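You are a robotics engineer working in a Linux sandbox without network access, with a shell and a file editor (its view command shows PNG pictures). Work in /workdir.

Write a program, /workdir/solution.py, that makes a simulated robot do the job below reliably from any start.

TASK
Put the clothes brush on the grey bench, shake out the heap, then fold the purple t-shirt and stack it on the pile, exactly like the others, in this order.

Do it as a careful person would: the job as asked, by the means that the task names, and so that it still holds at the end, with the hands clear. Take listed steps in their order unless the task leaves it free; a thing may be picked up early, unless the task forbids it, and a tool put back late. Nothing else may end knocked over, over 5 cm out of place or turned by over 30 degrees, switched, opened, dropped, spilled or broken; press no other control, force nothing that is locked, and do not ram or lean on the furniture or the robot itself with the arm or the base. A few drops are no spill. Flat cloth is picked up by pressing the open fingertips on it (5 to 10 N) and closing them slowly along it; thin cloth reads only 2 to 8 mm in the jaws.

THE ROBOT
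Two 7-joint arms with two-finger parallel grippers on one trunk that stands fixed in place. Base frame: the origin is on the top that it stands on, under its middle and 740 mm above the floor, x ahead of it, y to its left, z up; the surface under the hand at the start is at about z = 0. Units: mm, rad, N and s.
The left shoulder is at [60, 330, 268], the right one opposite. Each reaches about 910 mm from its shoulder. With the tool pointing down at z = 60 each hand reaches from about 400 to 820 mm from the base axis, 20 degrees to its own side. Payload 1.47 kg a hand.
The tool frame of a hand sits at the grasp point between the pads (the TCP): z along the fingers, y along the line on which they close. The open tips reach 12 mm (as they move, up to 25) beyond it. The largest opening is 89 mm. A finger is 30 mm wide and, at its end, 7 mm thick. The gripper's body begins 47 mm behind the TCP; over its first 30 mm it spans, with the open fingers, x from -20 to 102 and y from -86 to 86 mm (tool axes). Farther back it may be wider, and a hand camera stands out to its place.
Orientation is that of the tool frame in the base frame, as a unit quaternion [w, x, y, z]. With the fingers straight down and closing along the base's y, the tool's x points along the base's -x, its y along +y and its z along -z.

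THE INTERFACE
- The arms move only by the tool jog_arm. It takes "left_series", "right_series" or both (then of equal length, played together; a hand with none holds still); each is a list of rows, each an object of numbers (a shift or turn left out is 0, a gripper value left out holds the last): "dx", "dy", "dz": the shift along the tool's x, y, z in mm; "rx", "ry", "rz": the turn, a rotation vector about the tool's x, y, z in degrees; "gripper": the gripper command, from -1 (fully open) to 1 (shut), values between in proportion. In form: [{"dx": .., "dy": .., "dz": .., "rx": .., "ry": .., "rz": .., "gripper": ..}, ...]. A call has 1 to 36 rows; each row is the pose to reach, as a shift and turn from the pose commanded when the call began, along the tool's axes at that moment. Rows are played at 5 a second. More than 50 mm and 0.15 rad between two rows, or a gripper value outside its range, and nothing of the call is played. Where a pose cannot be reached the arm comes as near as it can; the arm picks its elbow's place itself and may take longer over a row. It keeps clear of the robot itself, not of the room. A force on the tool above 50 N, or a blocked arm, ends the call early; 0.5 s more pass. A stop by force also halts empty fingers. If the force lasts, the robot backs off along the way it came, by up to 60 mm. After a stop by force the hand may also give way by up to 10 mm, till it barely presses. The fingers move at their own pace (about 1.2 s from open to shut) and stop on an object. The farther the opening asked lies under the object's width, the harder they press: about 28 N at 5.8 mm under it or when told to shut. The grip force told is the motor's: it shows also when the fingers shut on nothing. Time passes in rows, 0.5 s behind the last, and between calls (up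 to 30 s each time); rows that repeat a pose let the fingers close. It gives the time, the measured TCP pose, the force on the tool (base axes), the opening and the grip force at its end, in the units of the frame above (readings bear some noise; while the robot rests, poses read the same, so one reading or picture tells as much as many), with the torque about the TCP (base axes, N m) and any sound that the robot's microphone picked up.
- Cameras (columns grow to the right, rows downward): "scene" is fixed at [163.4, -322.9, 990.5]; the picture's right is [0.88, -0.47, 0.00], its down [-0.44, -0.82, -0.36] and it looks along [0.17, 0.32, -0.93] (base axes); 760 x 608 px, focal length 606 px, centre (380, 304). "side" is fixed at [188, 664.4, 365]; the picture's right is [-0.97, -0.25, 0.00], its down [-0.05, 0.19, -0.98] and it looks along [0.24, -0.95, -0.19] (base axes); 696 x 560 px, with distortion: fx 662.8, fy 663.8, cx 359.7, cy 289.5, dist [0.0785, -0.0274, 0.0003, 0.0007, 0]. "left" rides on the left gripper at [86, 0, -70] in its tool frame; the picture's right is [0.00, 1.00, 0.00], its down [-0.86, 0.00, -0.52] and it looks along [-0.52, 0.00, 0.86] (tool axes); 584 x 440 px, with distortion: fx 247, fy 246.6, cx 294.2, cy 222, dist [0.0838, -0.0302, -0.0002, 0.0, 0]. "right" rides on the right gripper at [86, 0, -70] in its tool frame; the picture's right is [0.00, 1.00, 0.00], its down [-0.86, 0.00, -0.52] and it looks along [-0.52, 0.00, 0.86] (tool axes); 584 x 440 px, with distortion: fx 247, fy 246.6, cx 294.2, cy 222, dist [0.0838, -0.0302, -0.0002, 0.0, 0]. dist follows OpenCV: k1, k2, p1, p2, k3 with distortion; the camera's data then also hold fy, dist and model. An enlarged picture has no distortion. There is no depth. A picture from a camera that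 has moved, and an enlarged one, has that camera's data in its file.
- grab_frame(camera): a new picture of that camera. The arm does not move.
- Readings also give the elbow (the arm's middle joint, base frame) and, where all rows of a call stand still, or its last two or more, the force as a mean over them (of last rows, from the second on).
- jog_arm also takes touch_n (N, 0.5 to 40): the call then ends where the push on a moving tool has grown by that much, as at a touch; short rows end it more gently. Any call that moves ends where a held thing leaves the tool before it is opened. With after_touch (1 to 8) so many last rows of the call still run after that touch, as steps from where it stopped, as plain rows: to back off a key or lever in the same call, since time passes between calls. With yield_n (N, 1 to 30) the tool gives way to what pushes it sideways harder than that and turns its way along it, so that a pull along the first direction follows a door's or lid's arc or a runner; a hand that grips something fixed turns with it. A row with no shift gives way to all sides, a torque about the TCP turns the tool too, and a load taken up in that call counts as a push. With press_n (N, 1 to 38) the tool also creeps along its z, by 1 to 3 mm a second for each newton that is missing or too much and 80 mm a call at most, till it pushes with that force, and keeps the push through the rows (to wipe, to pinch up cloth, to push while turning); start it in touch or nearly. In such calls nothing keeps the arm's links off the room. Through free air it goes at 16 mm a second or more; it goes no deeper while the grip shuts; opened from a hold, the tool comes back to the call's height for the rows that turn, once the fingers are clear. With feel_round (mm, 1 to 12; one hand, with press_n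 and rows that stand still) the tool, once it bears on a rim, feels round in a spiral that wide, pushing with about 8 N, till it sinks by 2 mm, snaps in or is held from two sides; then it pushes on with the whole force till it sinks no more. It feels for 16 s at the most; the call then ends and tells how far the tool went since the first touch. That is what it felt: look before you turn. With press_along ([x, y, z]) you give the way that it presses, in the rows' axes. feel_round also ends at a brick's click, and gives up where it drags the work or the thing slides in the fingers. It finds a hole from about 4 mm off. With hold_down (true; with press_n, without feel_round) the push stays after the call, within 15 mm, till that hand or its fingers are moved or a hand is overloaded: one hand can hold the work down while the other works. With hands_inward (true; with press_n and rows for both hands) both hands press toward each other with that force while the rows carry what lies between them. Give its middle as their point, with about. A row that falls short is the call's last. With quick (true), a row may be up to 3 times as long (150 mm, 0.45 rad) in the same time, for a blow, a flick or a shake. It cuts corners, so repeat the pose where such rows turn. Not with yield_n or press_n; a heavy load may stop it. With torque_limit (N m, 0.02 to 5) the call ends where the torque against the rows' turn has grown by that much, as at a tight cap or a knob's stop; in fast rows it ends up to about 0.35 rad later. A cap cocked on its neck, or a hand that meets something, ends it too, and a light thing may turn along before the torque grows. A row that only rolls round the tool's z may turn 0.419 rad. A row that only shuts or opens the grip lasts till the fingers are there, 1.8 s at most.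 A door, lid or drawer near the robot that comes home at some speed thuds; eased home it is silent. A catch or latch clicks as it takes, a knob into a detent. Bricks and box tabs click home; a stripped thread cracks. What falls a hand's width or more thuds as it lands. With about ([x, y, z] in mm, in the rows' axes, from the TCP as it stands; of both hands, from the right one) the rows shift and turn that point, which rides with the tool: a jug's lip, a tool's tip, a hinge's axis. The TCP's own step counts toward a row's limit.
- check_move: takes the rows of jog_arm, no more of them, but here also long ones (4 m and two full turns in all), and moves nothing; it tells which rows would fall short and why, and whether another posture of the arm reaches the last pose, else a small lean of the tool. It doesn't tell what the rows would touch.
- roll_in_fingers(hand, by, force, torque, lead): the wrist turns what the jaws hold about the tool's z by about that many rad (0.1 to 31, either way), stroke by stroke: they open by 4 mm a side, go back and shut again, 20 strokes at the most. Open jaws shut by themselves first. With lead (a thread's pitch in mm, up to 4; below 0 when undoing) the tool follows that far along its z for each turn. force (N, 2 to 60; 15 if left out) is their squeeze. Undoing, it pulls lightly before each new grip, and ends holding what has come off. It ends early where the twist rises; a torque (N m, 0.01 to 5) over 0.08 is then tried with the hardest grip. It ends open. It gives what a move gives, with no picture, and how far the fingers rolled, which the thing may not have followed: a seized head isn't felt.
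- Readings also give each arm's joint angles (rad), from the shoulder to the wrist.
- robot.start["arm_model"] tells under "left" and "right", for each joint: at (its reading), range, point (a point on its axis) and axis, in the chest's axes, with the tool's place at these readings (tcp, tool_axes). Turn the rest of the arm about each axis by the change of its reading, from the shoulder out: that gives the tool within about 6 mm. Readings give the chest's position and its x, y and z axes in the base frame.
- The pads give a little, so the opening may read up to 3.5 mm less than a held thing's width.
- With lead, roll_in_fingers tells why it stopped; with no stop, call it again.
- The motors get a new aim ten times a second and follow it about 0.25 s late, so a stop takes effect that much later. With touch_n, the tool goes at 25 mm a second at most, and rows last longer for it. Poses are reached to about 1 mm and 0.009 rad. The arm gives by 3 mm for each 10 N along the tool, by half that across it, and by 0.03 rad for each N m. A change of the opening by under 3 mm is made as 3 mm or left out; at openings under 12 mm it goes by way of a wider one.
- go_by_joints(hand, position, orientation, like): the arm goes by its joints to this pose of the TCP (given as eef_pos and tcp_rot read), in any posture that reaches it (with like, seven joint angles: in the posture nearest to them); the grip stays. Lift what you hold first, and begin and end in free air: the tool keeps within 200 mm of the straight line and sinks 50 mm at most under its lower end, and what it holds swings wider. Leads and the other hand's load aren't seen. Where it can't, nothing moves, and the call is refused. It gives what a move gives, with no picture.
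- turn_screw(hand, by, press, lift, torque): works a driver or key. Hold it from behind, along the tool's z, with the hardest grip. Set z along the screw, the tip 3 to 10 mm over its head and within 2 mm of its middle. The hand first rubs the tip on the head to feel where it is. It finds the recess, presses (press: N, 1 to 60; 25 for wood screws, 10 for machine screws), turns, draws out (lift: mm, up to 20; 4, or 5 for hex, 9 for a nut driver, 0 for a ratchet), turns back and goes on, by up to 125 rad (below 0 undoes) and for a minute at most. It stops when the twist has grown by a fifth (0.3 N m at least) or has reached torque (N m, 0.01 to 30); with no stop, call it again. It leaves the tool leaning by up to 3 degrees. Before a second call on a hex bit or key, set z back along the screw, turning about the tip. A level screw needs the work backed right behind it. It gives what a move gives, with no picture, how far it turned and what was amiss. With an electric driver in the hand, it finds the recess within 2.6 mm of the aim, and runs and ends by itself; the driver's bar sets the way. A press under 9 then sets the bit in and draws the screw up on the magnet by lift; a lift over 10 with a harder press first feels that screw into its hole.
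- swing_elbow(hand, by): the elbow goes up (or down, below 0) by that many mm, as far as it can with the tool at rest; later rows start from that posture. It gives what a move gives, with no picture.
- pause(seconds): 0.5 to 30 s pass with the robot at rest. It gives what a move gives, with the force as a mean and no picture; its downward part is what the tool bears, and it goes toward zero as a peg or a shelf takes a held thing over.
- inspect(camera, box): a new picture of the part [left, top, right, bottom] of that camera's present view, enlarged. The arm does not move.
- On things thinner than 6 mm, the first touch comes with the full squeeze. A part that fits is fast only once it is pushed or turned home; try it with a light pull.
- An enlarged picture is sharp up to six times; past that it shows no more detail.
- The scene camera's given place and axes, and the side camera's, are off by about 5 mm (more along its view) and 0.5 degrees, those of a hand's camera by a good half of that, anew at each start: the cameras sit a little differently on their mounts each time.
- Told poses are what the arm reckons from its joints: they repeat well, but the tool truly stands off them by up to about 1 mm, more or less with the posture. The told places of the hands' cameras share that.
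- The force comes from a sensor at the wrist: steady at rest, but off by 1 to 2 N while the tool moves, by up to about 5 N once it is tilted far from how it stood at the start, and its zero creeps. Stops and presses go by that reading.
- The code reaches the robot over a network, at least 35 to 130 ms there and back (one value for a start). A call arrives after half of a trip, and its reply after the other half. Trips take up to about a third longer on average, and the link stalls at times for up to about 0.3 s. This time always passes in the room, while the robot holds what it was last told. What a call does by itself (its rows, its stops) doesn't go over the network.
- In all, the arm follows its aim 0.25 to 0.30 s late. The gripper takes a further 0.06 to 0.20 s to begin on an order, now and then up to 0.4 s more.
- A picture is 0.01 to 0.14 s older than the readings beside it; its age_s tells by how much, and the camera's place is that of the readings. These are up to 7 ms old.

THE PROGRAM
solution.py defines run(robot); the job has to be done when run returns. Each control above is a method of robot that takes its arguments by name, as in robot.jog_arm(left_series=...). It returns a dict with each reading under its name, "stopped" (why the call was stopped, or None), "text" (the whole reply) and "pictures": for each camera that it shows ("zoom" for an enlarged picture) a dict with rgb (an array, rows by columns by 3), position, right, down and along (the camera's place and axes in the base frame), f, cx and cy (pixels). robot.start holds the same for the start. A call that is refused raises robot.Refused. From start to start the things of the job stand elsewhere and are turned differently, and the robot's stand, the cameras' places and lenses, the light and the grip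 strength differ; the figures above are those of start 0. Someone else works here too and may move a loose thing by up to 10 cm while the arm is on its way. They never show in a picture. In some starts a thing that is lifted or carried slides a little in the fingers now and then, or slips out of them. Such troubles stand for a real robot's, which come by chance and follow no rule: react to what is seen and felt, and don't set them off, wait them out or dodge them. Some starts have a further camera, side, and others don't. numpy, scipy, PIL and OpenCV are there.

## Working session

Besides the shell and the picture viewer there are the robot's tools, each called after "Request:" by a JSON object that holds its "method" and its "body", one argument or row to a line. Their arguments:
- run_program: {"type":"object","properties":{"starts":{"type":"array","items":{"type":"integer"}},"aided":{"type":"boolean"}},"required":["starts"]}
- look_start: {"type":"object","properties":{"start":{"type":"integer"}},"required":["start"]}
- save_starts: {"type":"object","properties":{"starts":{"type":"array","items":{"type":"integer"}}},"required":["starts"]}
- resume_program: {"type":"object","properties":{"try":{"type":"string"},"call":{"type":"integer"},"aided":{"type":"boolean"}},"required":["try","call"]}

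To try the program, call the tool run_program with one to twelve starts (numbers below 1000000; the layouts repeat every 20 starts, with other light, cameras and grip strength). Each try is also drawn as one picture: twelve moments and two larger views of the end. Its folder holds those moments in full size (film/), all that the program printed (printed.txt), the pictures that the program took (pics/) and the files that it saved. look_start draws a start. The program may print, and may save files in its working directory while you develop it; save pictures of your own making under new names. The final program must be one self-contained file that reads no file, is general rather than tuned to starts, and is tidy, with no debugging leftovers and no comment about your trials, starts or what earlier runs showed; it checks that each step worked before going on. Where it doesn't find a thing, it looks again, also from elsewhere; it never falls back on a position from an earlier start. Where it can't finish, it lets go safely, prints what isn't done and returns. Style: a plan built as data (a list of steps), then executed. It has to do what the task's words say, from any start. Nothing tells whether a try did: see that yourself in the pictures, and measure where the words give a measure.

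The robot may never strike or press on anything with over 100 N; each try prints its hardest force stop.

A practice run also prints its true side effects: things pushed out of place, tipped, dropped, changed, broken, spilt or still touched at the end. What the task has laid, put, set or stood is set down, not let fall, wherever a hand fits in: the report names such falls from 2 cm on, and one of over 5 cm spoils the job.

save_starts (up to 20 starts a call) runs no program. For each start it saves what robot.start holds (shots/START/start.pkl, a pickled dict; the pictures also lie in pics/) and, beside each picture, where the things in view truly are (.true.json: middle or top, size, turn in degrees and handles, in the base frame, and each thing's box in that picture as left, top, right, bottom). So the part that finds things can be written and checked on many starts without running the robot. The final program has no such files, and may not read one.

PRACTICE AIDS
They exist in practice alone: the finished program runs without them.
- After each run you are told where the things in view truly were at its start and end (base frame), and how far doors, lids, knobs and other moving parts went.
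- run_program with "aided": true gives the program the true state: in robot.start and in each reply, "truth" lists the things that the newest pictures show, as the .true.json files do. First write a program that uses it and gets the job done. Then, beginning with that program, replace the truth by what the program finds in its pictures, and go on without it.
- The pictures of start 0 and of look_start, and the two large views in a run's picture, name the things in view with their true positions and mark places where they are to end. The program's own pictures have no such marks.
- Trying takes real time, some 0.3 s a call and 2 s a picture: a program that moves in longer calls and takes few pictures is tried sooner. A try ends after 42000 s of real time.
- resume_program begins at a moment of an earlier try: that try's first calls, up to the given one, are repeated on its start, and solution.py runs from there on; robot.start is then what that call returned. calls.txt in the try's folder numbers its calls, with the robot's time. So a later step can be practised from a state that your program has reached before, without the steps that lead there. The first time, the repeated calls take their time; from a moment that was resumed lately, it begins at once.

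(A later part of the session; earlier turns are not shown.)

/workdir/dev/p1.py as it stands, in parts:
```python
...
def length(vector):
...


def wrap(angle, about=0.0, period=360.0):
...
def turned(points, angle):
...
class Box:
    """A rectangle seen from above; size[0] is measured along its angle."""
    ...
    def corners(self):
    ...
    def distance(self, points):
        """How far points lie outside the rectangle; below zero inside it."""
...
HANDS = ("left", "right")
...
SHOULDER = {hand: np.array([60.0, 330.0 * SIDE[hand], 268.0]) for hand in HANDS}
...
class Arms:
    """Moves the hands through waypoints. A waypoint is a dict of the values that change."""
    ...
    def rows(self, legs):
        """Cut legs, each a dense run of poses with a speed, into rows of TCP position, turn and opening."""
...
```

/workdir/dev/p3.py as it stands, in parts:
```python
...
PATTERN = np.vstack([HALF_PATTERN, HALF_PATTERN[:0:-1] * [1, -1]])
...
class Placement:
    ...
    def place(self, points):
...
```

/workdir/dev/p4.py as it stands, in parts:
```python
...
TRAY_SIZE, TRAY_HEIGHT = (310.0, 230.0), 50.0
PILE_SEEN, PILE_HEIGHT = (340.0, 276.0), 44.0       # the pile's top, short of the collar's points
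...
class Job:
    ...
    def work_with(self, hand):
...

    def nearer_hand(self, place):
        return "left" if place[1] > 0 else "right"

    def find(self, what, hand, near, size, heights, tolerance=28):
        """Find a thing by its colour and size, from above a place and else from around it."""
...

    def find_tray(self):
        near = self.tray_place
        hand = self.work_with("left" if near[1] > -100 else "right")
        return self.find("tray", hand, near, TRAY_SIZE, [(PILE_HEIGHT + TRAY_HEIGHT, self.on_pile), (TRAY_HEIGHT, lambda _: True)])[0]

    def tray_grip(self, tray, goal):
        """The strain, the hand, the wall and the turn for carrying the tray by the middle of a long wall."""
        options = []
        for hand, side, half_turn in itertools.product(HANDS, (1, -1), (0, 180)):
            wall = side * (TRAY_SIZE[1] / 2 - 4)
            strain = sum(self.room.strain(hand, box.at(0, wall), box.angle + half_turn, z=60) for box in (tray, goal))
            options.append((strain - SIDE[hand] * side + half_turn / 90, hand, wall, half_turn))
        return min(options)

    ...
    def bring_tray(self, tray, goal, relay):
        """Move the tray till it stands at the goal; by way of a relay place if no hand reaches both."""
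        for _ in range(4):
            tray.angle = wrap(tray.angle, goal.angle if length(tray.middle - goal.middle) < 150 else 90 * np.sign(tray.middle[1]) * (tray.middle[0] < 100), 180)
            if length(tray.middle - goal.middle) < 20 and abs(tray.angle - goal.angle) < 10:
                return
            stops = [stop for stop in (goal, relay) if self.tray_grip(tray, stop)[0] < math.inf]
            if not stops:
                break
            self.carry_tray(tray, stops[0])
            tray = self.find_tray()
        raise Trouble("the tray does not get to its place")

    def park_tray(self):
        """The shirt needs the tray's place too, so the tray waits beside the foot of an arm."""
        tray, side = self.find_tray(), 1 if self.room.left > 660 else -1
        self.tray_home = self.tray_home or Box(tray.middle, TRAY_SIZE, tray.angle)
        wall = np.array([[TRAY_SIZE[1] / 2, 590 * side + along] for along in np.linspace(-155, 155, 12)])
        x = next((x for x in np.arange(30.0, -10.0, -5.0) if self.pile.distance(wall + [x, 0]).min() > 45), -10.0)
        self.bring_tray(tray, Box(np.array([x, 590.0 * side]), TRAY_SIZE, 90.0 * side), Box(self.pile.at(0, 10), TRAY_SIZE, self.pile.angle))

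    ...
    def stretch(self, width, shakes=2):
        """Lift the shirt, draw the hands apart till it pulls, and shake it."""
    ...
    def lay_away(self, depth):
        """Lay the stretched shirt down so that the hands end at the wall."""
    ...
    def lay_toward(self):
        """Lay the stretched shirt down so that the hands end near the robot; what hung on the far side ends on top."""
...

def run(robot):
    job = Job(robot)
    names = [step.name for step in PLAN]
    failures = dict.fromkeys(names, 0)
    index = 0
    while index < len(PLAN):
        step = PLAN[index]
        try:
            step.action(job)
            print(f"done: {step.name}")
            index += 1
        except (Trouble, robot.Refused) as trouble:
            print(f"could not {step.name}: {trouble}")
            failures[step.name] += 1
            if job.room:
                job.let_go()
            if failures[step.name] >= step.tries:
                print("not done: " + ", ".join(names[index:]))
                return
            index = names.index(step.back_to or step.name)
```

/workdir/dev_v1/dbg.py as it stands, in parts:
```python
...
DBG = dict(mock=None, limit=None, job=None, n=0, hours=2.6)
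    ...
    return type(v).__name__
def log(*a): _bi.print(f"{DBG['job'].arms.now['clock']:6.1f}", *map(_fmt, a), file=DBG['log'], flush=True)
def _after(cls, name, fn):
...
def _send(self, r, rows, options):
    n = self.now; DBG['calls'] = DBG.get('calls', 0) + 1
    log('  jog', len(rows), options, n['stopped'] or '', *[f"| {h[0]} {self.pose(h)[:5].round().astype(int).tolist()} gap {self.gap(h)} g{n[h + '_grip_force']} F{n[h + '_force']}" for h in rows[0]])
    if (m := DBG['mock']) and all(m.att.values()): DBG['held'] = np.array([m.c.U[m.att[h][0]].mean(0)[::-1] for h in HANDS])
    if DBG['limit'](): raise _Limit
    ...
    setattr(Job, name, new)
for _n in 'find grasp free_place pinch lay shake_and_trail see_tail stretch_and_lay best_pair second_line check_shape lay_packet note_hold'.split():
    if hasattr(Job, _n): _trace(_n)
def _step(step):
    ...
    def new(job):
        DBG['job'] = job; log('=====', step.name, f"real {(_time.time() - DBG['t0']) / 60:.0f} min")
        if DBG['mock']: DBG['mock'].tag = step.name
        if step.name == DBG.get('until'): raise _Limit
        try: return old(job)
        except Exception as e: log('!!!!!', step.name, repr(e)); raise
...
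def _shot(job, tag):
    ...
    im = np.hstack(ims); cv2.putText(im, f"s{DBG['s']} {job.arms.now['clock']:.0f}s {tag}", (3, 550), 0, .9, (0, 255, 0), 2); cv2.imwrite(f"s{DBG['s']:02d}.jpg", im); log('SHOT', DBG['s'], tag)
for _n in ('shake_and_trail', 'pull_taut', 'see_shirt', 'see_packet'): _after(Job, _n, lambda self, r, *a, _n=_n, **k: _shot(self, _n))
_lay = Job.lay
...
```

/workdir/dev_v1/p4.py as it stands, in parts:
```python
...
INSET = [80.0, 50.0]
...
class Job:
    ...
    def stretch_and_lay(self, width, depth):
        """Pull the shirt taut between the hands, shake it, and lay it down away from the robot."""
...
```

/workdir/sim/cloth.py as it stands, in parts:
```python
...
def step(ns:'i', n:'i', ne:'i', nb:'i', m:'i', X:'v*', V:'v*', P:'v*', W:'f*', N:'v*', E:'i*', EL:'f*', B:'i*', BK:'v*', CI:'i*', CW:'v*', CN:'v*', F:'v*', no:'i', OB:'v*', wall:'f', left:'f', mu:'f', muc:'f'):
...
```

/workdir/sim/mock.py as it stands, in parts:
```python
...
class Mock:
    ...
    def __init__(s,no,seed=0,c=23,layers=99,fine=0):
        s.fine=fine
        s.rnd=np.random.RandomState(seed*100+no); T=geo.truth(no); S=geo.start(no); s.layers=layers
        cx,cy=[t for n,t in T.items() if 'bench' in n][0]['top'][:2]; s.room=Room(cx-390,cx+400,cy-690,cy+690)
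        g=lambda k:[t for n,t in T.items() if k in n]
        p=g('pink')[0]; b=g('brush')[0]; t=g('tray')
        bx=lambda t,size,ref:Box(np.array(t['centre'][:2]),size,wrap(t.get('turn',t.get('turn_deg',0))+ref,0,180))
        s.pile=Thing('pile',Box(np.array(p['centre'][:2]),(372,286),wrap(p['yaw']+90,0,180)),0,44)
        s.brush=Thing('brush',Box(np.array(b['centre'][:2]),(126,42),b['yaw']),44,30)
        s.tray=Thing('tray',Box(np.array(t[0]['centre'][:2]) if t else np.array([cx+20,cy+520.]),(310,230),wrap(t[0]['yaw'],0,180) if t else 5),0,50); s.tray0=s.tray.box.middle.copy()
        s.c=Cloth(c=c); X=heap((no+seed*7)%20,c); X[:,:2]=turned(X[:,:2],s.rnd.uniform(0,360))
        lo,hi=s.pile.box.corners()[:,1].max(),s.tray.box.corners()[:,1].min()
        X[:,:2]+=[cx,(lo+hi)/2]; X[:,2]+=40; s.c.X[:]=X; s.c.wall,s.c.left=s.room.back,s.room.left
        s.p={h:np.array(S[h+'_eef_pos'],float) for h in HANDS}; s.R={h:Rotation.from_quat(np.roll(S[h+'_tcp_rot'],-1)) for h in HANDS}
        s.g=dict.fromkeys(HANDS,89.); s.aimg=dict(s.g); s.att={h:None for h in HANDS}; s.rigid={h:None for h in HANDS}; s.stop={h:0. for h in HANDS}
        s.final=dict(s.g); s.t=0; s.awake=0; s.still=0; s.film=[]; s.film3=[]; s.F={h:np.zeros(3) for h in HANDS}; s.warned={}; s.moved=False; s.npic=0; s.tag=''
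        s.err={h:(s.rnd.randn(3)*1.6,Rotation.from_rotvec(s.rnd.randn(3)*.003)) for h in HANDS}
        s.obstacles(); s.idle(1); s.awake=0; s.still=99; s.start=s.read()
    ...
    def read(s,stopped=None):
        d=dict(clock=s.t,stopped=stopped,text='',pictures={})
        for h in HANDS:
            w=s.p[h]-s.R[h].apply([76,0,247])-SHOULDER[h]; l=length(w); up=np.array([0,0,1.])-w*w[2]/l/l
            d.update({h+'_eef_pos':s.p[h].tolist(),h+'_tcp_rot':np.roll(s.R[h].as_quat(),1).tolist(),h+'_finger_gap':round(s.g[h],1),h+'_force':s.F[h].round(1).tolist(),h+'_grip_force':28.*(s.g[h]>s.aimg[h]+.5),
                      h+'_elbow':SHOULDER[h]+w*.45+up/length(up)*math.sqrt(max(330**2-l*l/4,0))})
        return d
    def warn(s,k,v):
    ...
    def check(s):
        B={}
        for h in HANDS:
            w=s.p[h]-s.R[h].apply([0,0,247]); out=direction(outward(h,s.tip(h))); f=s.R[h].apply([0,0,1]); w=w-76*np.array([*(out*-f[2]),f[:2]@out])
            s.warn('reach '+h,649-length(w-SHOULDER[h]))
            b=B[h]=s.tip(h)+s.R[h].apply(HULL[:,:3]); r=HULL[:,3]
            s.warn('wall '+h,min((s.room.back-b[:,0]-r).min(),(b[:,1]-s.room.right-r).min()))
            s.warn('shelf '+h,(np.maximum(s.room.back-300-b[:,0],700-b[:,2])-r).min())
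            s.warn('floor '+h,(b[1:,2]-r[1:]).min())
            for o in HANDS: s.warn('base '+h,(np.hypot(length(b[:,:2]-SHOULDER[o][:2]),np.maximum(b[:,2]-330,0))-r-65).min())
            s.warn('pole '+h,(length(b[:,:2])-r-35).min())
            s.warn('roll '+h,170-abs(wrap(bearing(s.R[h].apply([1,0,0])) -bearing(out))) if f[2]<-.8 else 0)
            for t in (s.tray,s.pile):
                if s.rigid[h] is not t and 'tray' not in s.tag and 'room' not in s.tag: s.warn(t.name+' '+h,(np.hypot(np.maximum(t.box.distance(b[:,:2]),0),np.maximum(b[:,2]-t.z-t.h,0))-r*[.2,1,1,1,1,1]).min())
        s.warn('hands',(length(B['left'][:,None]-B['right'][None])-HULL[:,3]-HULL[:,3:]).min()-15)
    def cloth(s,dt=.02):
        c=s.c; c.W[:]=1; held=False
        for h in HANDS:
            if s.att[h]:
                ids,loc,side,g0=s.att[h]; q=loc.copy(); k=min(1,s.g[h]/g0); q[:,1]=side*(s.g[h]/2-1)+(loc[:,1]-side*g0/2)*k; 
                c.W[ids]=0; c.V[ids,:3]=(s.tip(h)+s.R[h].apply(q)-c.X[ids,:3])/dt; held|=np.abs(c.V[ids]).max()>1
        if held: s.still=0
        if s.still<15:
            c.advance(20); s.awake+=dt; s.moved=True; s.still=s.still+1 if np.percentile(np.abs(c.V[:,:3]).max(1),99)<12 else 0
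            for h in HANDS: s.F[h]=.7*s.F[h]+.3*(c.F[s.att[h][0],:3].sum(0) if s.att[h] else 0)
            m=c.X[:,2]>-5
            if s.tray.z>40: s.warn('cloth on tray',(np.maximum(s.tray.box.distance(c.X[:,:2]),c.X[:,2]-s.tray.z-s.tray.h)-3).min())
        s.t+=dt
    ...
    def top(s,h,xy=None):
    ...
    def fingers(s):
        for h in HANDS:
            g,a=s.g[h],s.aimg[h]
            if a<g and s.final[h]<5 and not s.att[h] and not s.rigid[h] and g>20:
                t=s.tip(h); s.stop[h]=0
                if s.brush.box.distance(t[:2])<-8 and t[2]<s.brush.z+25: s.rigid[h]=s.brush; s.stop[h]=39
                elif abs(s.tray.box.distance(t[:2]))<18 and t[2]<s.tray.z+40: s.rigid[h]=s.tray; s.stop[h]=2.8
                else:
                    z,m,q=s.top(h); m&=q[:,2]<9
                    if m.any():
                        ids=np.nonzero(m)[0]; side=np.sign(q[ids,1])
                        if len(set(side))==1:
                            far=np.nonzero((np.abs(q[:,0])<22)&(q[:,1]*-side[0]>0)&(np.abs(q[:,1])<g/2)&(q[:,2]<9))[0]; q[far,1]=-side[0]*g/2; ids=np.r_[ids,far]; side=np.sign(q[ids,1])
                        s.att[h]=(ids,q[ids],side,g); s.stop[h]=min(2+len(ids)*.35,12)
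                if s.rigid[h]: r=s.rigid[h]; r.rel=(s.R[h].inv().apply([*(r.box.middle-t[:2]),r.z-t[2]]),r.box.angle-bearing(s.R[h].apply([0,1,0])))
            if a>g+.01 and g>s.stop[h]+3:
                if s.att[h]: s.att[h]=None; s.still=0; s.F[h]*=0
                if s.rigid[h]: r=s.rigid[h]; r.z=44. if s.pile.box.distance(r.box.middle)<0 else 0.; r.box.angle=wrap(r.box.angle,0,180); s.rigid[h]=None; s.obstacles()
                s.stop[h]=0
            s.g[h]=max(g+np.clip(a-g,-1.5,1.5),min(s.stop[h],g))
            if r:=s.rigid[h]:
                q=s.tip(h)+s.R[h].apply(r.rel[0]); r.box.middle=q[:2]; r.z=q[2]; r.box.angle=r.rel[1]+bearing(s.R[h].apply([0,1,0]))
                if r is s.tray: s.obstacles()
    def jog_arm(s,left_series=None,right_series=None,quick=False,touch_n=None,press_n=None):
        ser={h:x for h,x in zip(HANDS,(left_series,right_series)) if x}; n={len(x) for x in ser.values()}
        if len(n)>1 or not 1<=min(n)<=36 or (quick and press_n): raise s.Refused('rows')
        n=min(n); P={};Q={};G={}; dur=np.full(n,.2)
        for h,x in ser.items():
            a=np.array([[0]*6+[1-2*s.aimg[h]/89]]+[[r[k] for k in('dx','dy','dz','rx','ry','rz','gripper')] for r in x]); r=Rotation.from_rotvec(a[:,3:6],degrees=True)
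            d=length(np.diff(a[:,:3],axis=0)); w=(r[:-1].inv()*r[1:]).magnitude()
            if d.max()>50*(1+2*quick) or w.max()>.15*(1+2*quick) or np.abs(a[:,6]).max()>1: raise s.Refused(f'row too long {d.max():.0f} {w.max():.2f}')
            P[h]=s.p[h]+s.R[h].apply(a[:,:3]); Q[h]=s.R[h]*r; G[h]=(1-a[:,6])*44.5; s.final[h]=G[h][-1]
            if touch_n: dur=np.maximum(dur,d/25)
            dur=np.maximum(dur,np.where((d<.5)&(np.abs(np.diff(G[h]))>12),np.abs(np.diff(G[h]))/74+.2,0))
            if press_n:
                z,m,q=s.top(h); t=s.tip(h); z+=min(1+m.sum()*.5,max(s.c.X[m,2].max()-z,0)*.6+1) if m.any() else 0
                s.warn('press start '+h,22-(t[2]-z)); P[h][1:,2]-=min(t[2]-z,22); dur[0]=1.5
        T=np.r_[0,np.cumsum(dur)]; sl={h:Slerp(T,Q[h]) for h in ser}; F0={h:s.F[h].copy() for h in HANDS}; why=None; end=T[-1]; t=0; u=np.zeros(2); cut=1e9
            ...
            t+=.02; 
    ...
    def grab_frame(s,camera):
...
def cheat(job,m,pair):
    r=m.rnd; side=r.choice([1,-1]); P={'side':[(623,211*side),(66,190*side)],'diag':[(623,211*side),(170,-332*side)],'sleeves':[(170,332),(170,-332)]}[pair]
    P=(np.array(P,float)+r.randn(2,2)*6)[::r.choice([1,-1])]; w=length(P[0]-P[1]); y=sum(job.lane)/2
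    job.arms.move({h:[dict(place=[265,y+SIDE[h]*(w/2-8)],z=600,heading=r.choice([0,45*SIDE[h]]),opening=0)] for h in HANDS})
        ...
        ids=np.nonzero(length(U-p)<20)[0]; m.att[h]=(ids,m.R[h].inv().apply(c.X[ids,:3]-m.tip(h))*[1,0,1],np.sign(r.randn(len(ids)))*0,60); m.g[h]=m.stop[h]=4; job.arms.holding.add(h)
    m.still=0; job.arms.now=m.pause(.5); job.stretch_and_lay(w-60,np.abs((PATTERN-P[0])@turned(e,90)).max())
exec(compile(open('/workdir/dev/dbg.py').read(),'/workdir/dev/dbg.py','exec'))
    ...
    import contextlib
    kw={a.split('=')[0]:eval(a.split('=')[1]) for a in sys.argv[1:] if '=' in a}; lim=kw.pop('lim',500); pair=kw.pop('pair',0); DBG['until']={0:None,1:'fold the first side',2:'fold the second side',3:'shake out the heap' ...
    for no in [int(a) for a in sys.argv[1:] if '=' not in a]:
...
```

```bash
cd /workdir/dev; cat > ed.py <<'E'
class Ed:
    def __init__(s,f): s.f=f; s.s=open(f).read()
    def rep(s,a,b,n=1):
        assert s.s.count(a)==n,(s.s.count(a),a); s.s=s.s.replace(a,b); return s
    def between(s,a,b,new):
        i=s.s.index(a); j=s.s.index(b,i); s.s=s.s[:i]+new+s.s[j:]; return s
    def __enter__(s): return s
    def __exit__(s,t,*a):
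        if not t: open(s.f,'w').write(s.s)
E
python3 - <<'E'
from ed import Ed
with Ed('p4.py') as e:
    e.between('    def find_tray(','    def tray_grip(','''    def parking_side(self):
        return 1 if self.room.left > 660 else -1

    def find_tray(self):
        hand = self.work_with("left" if self.tray_place[1] > -100 else "right")
        tray, _ = self.find("tray", hand, self.tray_place, TRAY_SIZE,
                            [(PILE_HEIGHT + TRAY_HEIGHT, self.on_pile), (TRAY_HEIGHT, lambda _: True)])
        return Box(tray.middle, TRAY_SIZE, wrap(tray.angle, 45 * self.parking_side(), 180))

''')
    e.rep('''            tray.angle = wrap(tray.angle, goal.angle if length(tray.middle - goal.middle) < 150 else 90 * np.sign(tray.middle[1]) * (tray.middle[0] < 100), 180)
''','')
    e.rep('''self.find_tray(), 1 if self.room.left > 660 else -1
        self.tray_home = self.tray_home or Box(tray.middle, TRAY_SIZE, tray.angle)''','''self.find_tray(), self.parking_side()
        self.tray_home = self.tray_home or tray''')
    e.rep('''    def nearer_hand(self, place):
        return "left" if place[1] > 0 else "right"

''','')
with Ed('dbg.py') as e:
    e.rep('''F{n[h + '_force']}" for h in rows[0]])''','''F{n[h + '_force']} q3 {n[h + '_joint angles'][2]:.1f}" for h in rows[0]])
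    if 'short' in n['text']: log('   TEXT', n['text'][:420].replace('\\n', ' / '))''')
    e.rep("'find grasp free_place pinch lay shake_and_trail see_tail stretch_and_lay best_pair second_line check_shape lay_packet note_hold'","'find grasp free_place pinch scoop lay shake_and_trail stretch lay_toward lay_away best_pair second_fold check_shape note_hold carry_tray see_collar end_spots'")
    e.between("for _n in ('shake_and_trail', 'pull_taut'","def run(robot)",'''for _n in ('shake_and_trail', 'stretch', 'see_shirt', 'see_packet', 'scoop', 'see_collar'): _after(Job, _n, lambda self, r, *a, _n=_n, **k: _shot(self, _n))
_after(Arms, 'unwind', lambda self, r, hand, pose: log('UNWIND', hand, self.now[hand + '_joint angles']))
_carry = Arms.carry
def _carry2(self, path, **k):
    job = DBG['job']
    if DBG.get('step', '').startswith(('stack', 'fold the hem')) and path[0].get('z') in (40, 45):
        bar = self.bar(); _carry(self, [path[0], {'place': bar[:2] + 0.15 * (path[1]['place'] - bar[:2]), 'z': 95}], **k); _shot(job, 'lifted')
        if not DBG['mock']: [job.robot.grab_frame(camera=h) for h in HANDS]
        r = _carry(self, path[1:], **k)
        if DBG['step'].startswith('stack'): _shot(job, 'hang')
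        return r
    return _carry(self, path, **k)
Arms.carry = _carry2
_check = Job.check_shape
def _check2(self, shirt, box, size, tolerance, stray):
    try: _check(self, shirt, box, size, tolerance, stray)
    except Trouble as t:
        log('LENIENT', str(t)); _check(self, shirt, box, size, (90, 90) if size[0] < 500 else (70, 45), 90 if size[0] < 500 else 60)
Job.check_shape = _check2
_VAR = {}
''')
    e.rep("INSET[:] = _VAR.get(int(re.findall(r'\\d+', os.getcwd())[-1]) % 20, INSET)","SCOOP.update(_VAR.get(int(re.findall(r'\\d+', os.getcwd())[-1]) % 20, {}))")
    e.rep("DBG['job'] = job; log('====='","DBG['job'] = job; DBG['step'] = step.name; log('====='")
    e.rep("def log(*a)","PLAN[8].tries = 1\ndef log(*a)")
with Ed('../sim/mock.py') as e:
    e.rep("h+'_elbow':","h+'_joint angles':[0]*7,h+'_elbow':")
    e.rep("z,m,q=s.top(h); m&=q[:,2]<9","z,m,q=s.top(h); deep=25 if s.scooping else 9; m&=q[:,2]<deep")
    e.rep("&(q[:,2]<9))[0]; q[far,1]","&(q[:,2]<deep))[0]; q[far,1]")
    e.rep("s.final[h]=G[h][-1]","s.final[h]=G[h][-1]; s.scooping=not press_n")
    e.rep("s.final=dict(s.g);","s.scooping=False; s.final=dict(s.g);")
    e.rep("s.warn('press start '+h,22-(t[2]-z)); P[h][1:,2]-=min(t[2]-z,22)","z=t[2]-3 if n==2 else z; s.warn('press start '+h,22-(t[2]-z)); P[h][1:,2]-=min(t[2]-z,22)")
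    e.rep("if s.rigid[h] is not t and 'tray' not in s.tag and 'room' not in s.tag:","if s.rigid[h] is not t and 'tray' not in s.tag and 'room' not in s.tag and 'stack' not in s.tag:")
    e.rep("        s.warn('hands',","""        T=s.tray.box
        for o in HANDS: s.warn('tray-base',T.distance(SHOULDER[o][:2])-65)
        s.warn('tray-wall',min(s.room.back-T.corners()[:,0].max(),T.corners()[:,1].min()-s.room.right)); s.warn('tray-pole',T.distance(np.zeros(2))-45)
        s.warn('hands',""")
    e.rep("P=(np.array(P,float)+r.randn(2,2)*6)[::r.choice([1,-1])]","P=(np.array(P,float)+r.randn(2,2)*6)[::-1]")
    e.rep("job.stretch_and_lay(w-60,np.abs((PATTERN-P[0])@turned(e,90)).max())","job.stretch(w-60); job.lay_toward() if pair=='side' else job.lay_away(np.abs((PATTERN-P[0])@turned(e,90)).max())")
    e.rep("3:'shake out the heap'}","3:'shake out the heap',4:'fold the hem over',5:'stack the shirt on the pile'}")
    e.rep("            if s.tray.z>40: s.warn","            s.warn")
E
cd /workdir; time sim/par.sh "lim=200 pair=1 fine=30" 0 3 4 7
```

```text
0 FAIL edges [5, 356, -20, 436] neck [4.0, 555.0] z 1..69 tray 0 awake 0s t 1 pics 0 1s {}
    Traceback (most recent call last):
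      File "/workdir/sim/mock.py", line 214, in <module>
        try: run(m)
             ~~~^^^
      File "/workdir/dev/dbg.py", line 108, in run
        try: _run(robot)
             ~~~~^^^^^^^
      File "/workdir/dev/p4.py", line 602, in run
        step.action(job)
        ~~~~~~~~~~~^^^^^
      File "/workdir/dev/dbg.py", line 73, in new
        try: return old(job)
                    ~~~^^^^^
      File "/workdir/dev/p4.py", line 96, in survey
        self.arms.unwind(hand, [425, 20 + 350 * SIDE[hand], 360, 0, 24, 0])
        ~~~~~~~~~~~~~~~~^^^^^^^^^^^^^^^^^^^^^^^^^^^^^^^^^^^^^^^^^^^^^^^^^^^
      File "/workdir/dev/dbg.py", line 21, in new
        r = old(self, *a, **k)
      File "/workdir/dev/p1.py", line 199, in unwind
        turn = orientation(hand, pose)
      File "/workdir/dev/p1.py", line 99, in orientation
        return Rotation.from_euler("ZYZ", angles, degrees=True) * FINGERS_DOWN * tipped(poses[..., 5:7])
                                                                                 ~~~~~~^^^^^^^^^^^^^^^^^
      File "/workdir/dev/p1.py", line 103, in tipped
        return Rotation.from_euler("XY", np.asarray(tilt_and_slant)[..., ::-1], degrees=True)
               ~~~~~~~~~~~~~~~~~~~^^^^^^^^^^^^^^^^^^^^^^^^^^^^^^^^^^^^^^^^^^^^^^^^^^^^^^^^^^^
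      File "scipy/spatial/transform/_rotation.pyx", line 1428, in scipy.spatial.transform._rotation.Rotation.from_euler
      File "scipy/spatial/transform/_rotation.pyx", line 541, in scipy.spatial.transform._rotation._format_angles
    ValueError: Expected `angles` to be at most 2-dimensional with width equal to number of axes specified, got (1,) for shape
    
3 FAIL edges [37, 410, -64, 394] neck [3.0, 389.0] z 1..52 tray 0 awake 0s t 1 pics 0 1s {}
    Traceback (most recent call last):
      File "/workdir/sim/mock.py", line 214, in <module>
        try: run(m)
             ~~~^^^
      File "/workdir/dev/dbg.py", line 108, in run
        try: _run(robot)
             ~~~~^^^^^^^
      File "/workdir/dev/p4.py", line 602, in run
        step.action(job)
        ~~~~~~~~~~~^^^^^
      File "/workdir/dev/dbg.py", line 73, in new
        try: return old(job)
                    ~~~^^^^^
      File "/workdir/dev/p4.py", line 96, in survey
        self.arms.unwind(hand, [425, 20 + 350 * SIDE[hand], 360, 0, 24, 0])
        ~~~~~~~~~~~~~~~~^^^^^^^^^^^^^^^^^^^^^^^^^^^^^^^^^^^^^^^^^^^^^^^^^^^
      File "/workdir/dev/dbg.py", line 21, in new
        r = old(self, *a, **k)
      File "/workdir/dev/p1.py", line 199, in unwind
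        turn = orientation(hand, pose)
      File "/workdir/dev/p1.py", line 99, in orientation
        return Rotation.from_euler("ZYZ", angles, degrees=True) * FINGERS_DOWN * tipped(poses[..., 5:7])
                                                                                 ~~~~~~^^^^^^^^^^^^^^^^^
      File "/workdir/dev/p1.py", line 103, in tipped
        return Rotation.from_euler("XY", np.asarray(tilt_and_slant)[..., ::-1], degrees=True)
               ~~~~~~~~~~~~~~~~~~~^^^^^^^^^^^^^^^^^^^^^^^^^^^^^^^^^^^^^^^^^^^^^^^^^^^^^^^^^^^
      File "scipy/spatial/transform/_rotation.pyx", line 1428, in scipy.spatial.transform._rotation.Rotation.from_euler
      File "scipy/spatial/transform/_rotation.pyx", line 541, in scipy.spatial.transform._rotation._format_angles
    ValueError: Expected `angles` to be at most 2-dimensional with width equal to number of axes specified, got (1,) for shape
    
4 FAIL edges [46, 396, -64, 405] neck [2.0, 387.0] z 1..52 tray 0 awake 0s t 1 pics 0 1s {}
    Traceback (most recent call last):
      File "/workdir/sim/mock.py", line 214, in <module>
        try: run(m)
             ~~~^^^
      File "/workdir/dev/dbg.py", line 108, in run
        try: _run(robot)
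             ~~~~^^^^^^^
      File "/workdir/dev/p4.py", line 602, in run
        step.action(job)
        ~~~~~~~~~~~^^^^^
      File "/workdir/dev/dbg.py", line 73, in new
        try: return old(job)
                    ~~~^^^^^
      File "/workdir/dev/p4.py", line 96, in survey
        self.arms.unwind(hand, [425, 20 + 350 * SIDE[hand], 360, 0, 24, 0])
        ~~~~~~~~~~~~~~~~^^^^^^^^^^^^^^^^^^^^^^^^^^^^^^^^^^^^^^^^^^^^^^^^^^^
      File "/workdir/dev/dbg.py", line 21, in new
        r = old(self, *a, **k)
      File "/workdir/dev/p1.py", line 199, in unwind
        turn = orientation(hand, pose)
      File "/workdir/dev/p1.py", line 99, in orientation
        return Rotation.from_euler("ZYZ", angles, degrees=True) * FINGERS_DOWN * tipped(poses[..., 5:7])
                                                                                 ~~~~~~^^^^^^^^^^^^^^^^^
      File "/workdir/dev/p1.py", line 103, in tipped
        return Rotation.from_euler("XY", np.asarray(tilt_and_slant)[..., ::-1], degrees=True)
               ~~~~~~~~~~~~~~~~~~~^^^^^^^^^^^^^^^^^^^^^^^^^^^^^^^^^^^^^^^^^^^^^^^^^^^^^^^^^^^
      File "scipy/spatial/transform/_rotation.pyx", line 1428, in scipy.spatial.transform._rotation.Rotation.from_euler
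      File "scipy/spatial/transform/_rotation.pyx", line 541, in scipy.spatial.transform._rotation._format_angles
    ValueError: Expected `angles` to be at most 2-dimensional with width equal to number of axes specified, got (1,) for shape
    
7 FAIL edges [-145, 414, -172, 379] neck [-113.0, 363.0] z 1..67 tray 0 awake 0s t 1 pics 0 1s {}
    Traceback (most recent call last):
      File "/workdir/sim/mock.py", line 214, in <module>
        try: run(m)
             ~~~^^^
      File "/workdir/dev/dbg.py", line 108, in run
        try: _run(robot)
             ~~~~^^^^^^^
      File "/workdir/dev/p4.py", line 602, in run
        step.action(job)
        ~~~~~~~~~~~^^^^^
      File "/workdir/dev/dbg.py", line 73, in new
        try: return old(job)
                    ~~~^^^^^
      File "/workdir/dev/p4.py", line 96, in survey
        self.arms.unwind(hand, [425, 20 + 350 * SIDE[hand], 360, 0, 24, 0])
        ~~~~~~~~~~~~~~~~^^^^^^^^^^^^^^^^^^^^^^^^^^^^^^^^^^^^^^^^^^^^^^^^^^^
      File "/workdir/dev/dbg.py", line 21, in new
        r = old(self, *a, **k)
      File "/workdir/dev/p1.py", line 199, in unwind
        turn = orientation(hand, pose)
      File "/workdir/dev/p1.py", line 99, in orientation
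        return Rotation.from_euler("ZYZ", angles, degrees=True) * FINGERS_DOWN * tipped(poses[..., 5:7])
                                                                                 ~~~~~~^^^^^^^^^^^^^^^^^
      File "/workdir/dev/p1.py", line 103, in tipped
        return Rotation.from_euler("XY", np.asarray(tilt_and_slant)[..., ::-1], degrees=True)
               ~~~~~~~~~~~~~~~~~~~^^^^^^^^^^^^^^^^^^^^^^^^^^^^^^^^^^^^^^^^^^^^^^^^^^^^^^^^^^^
      File "scipy/spatial/transform/_rotation.pyx", line 1428, in scipy.spatial.transform._rotation.Rotation.from_euler
      File "scipy/spatial/transform/_rotation.pyx", line 541, in scipy.spatial.transform._rotation._format_angles
    ValueError: Expected `angles` to be at most 2-dimensional with width equal to number of axes specified, got (1,) for shape
    
real	0m3.591s
user	0m5.681s
sys	0m0.479s
```

```bash
cd /workdir && wc -l dev/*.py sim/*.py && cat dev/mk.sh sim/par.sh
```

```text
   109 dev/dbg.py
    18 dev/e1.py
    55 dev/e2.py
    51 dev/e3.py
   131 dev/e4.py
    47 dev/e5.py
    26 dev/e6.py
     9 dev/ed.py
    25 dev/geo.py
    23 dev/kin.py
    66 dev/lib0.py
    12 dev/load.py
    13 dev/mont.py
   309 dev/p1.py
   182 dev/p2.py
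   239 dev/p3.py
   613 dev/p4.py
   184 sim/cloth.py
     3 sim/film.py
     3 sim/film3.py
   135 sim/jit.py
    47 sim/lab.py
   217 sim/mock.py
     9 sim/x1.py
    14 sim/x2.py
    25 sim/x3.py
    12 sim/x4.py
    20 sim/x5.py
  2597 total
#!/bin/bash
cd /workdir/dev; cat "$@" > ../solution.py; python3 -m py_compile ../solution.py
#!/bin/bash
# par.sh "opts" starts...
cd /workdir; o=$1; shift; echo "$@" | tr ' ' '\n' | xargs -P2 -I{} sh -c "python3 sim/mock.py {} $o > /tmp/mk_{}.out 2>&1"; for s in "$@"; do cat /tmp/mk_$s.out; done
```

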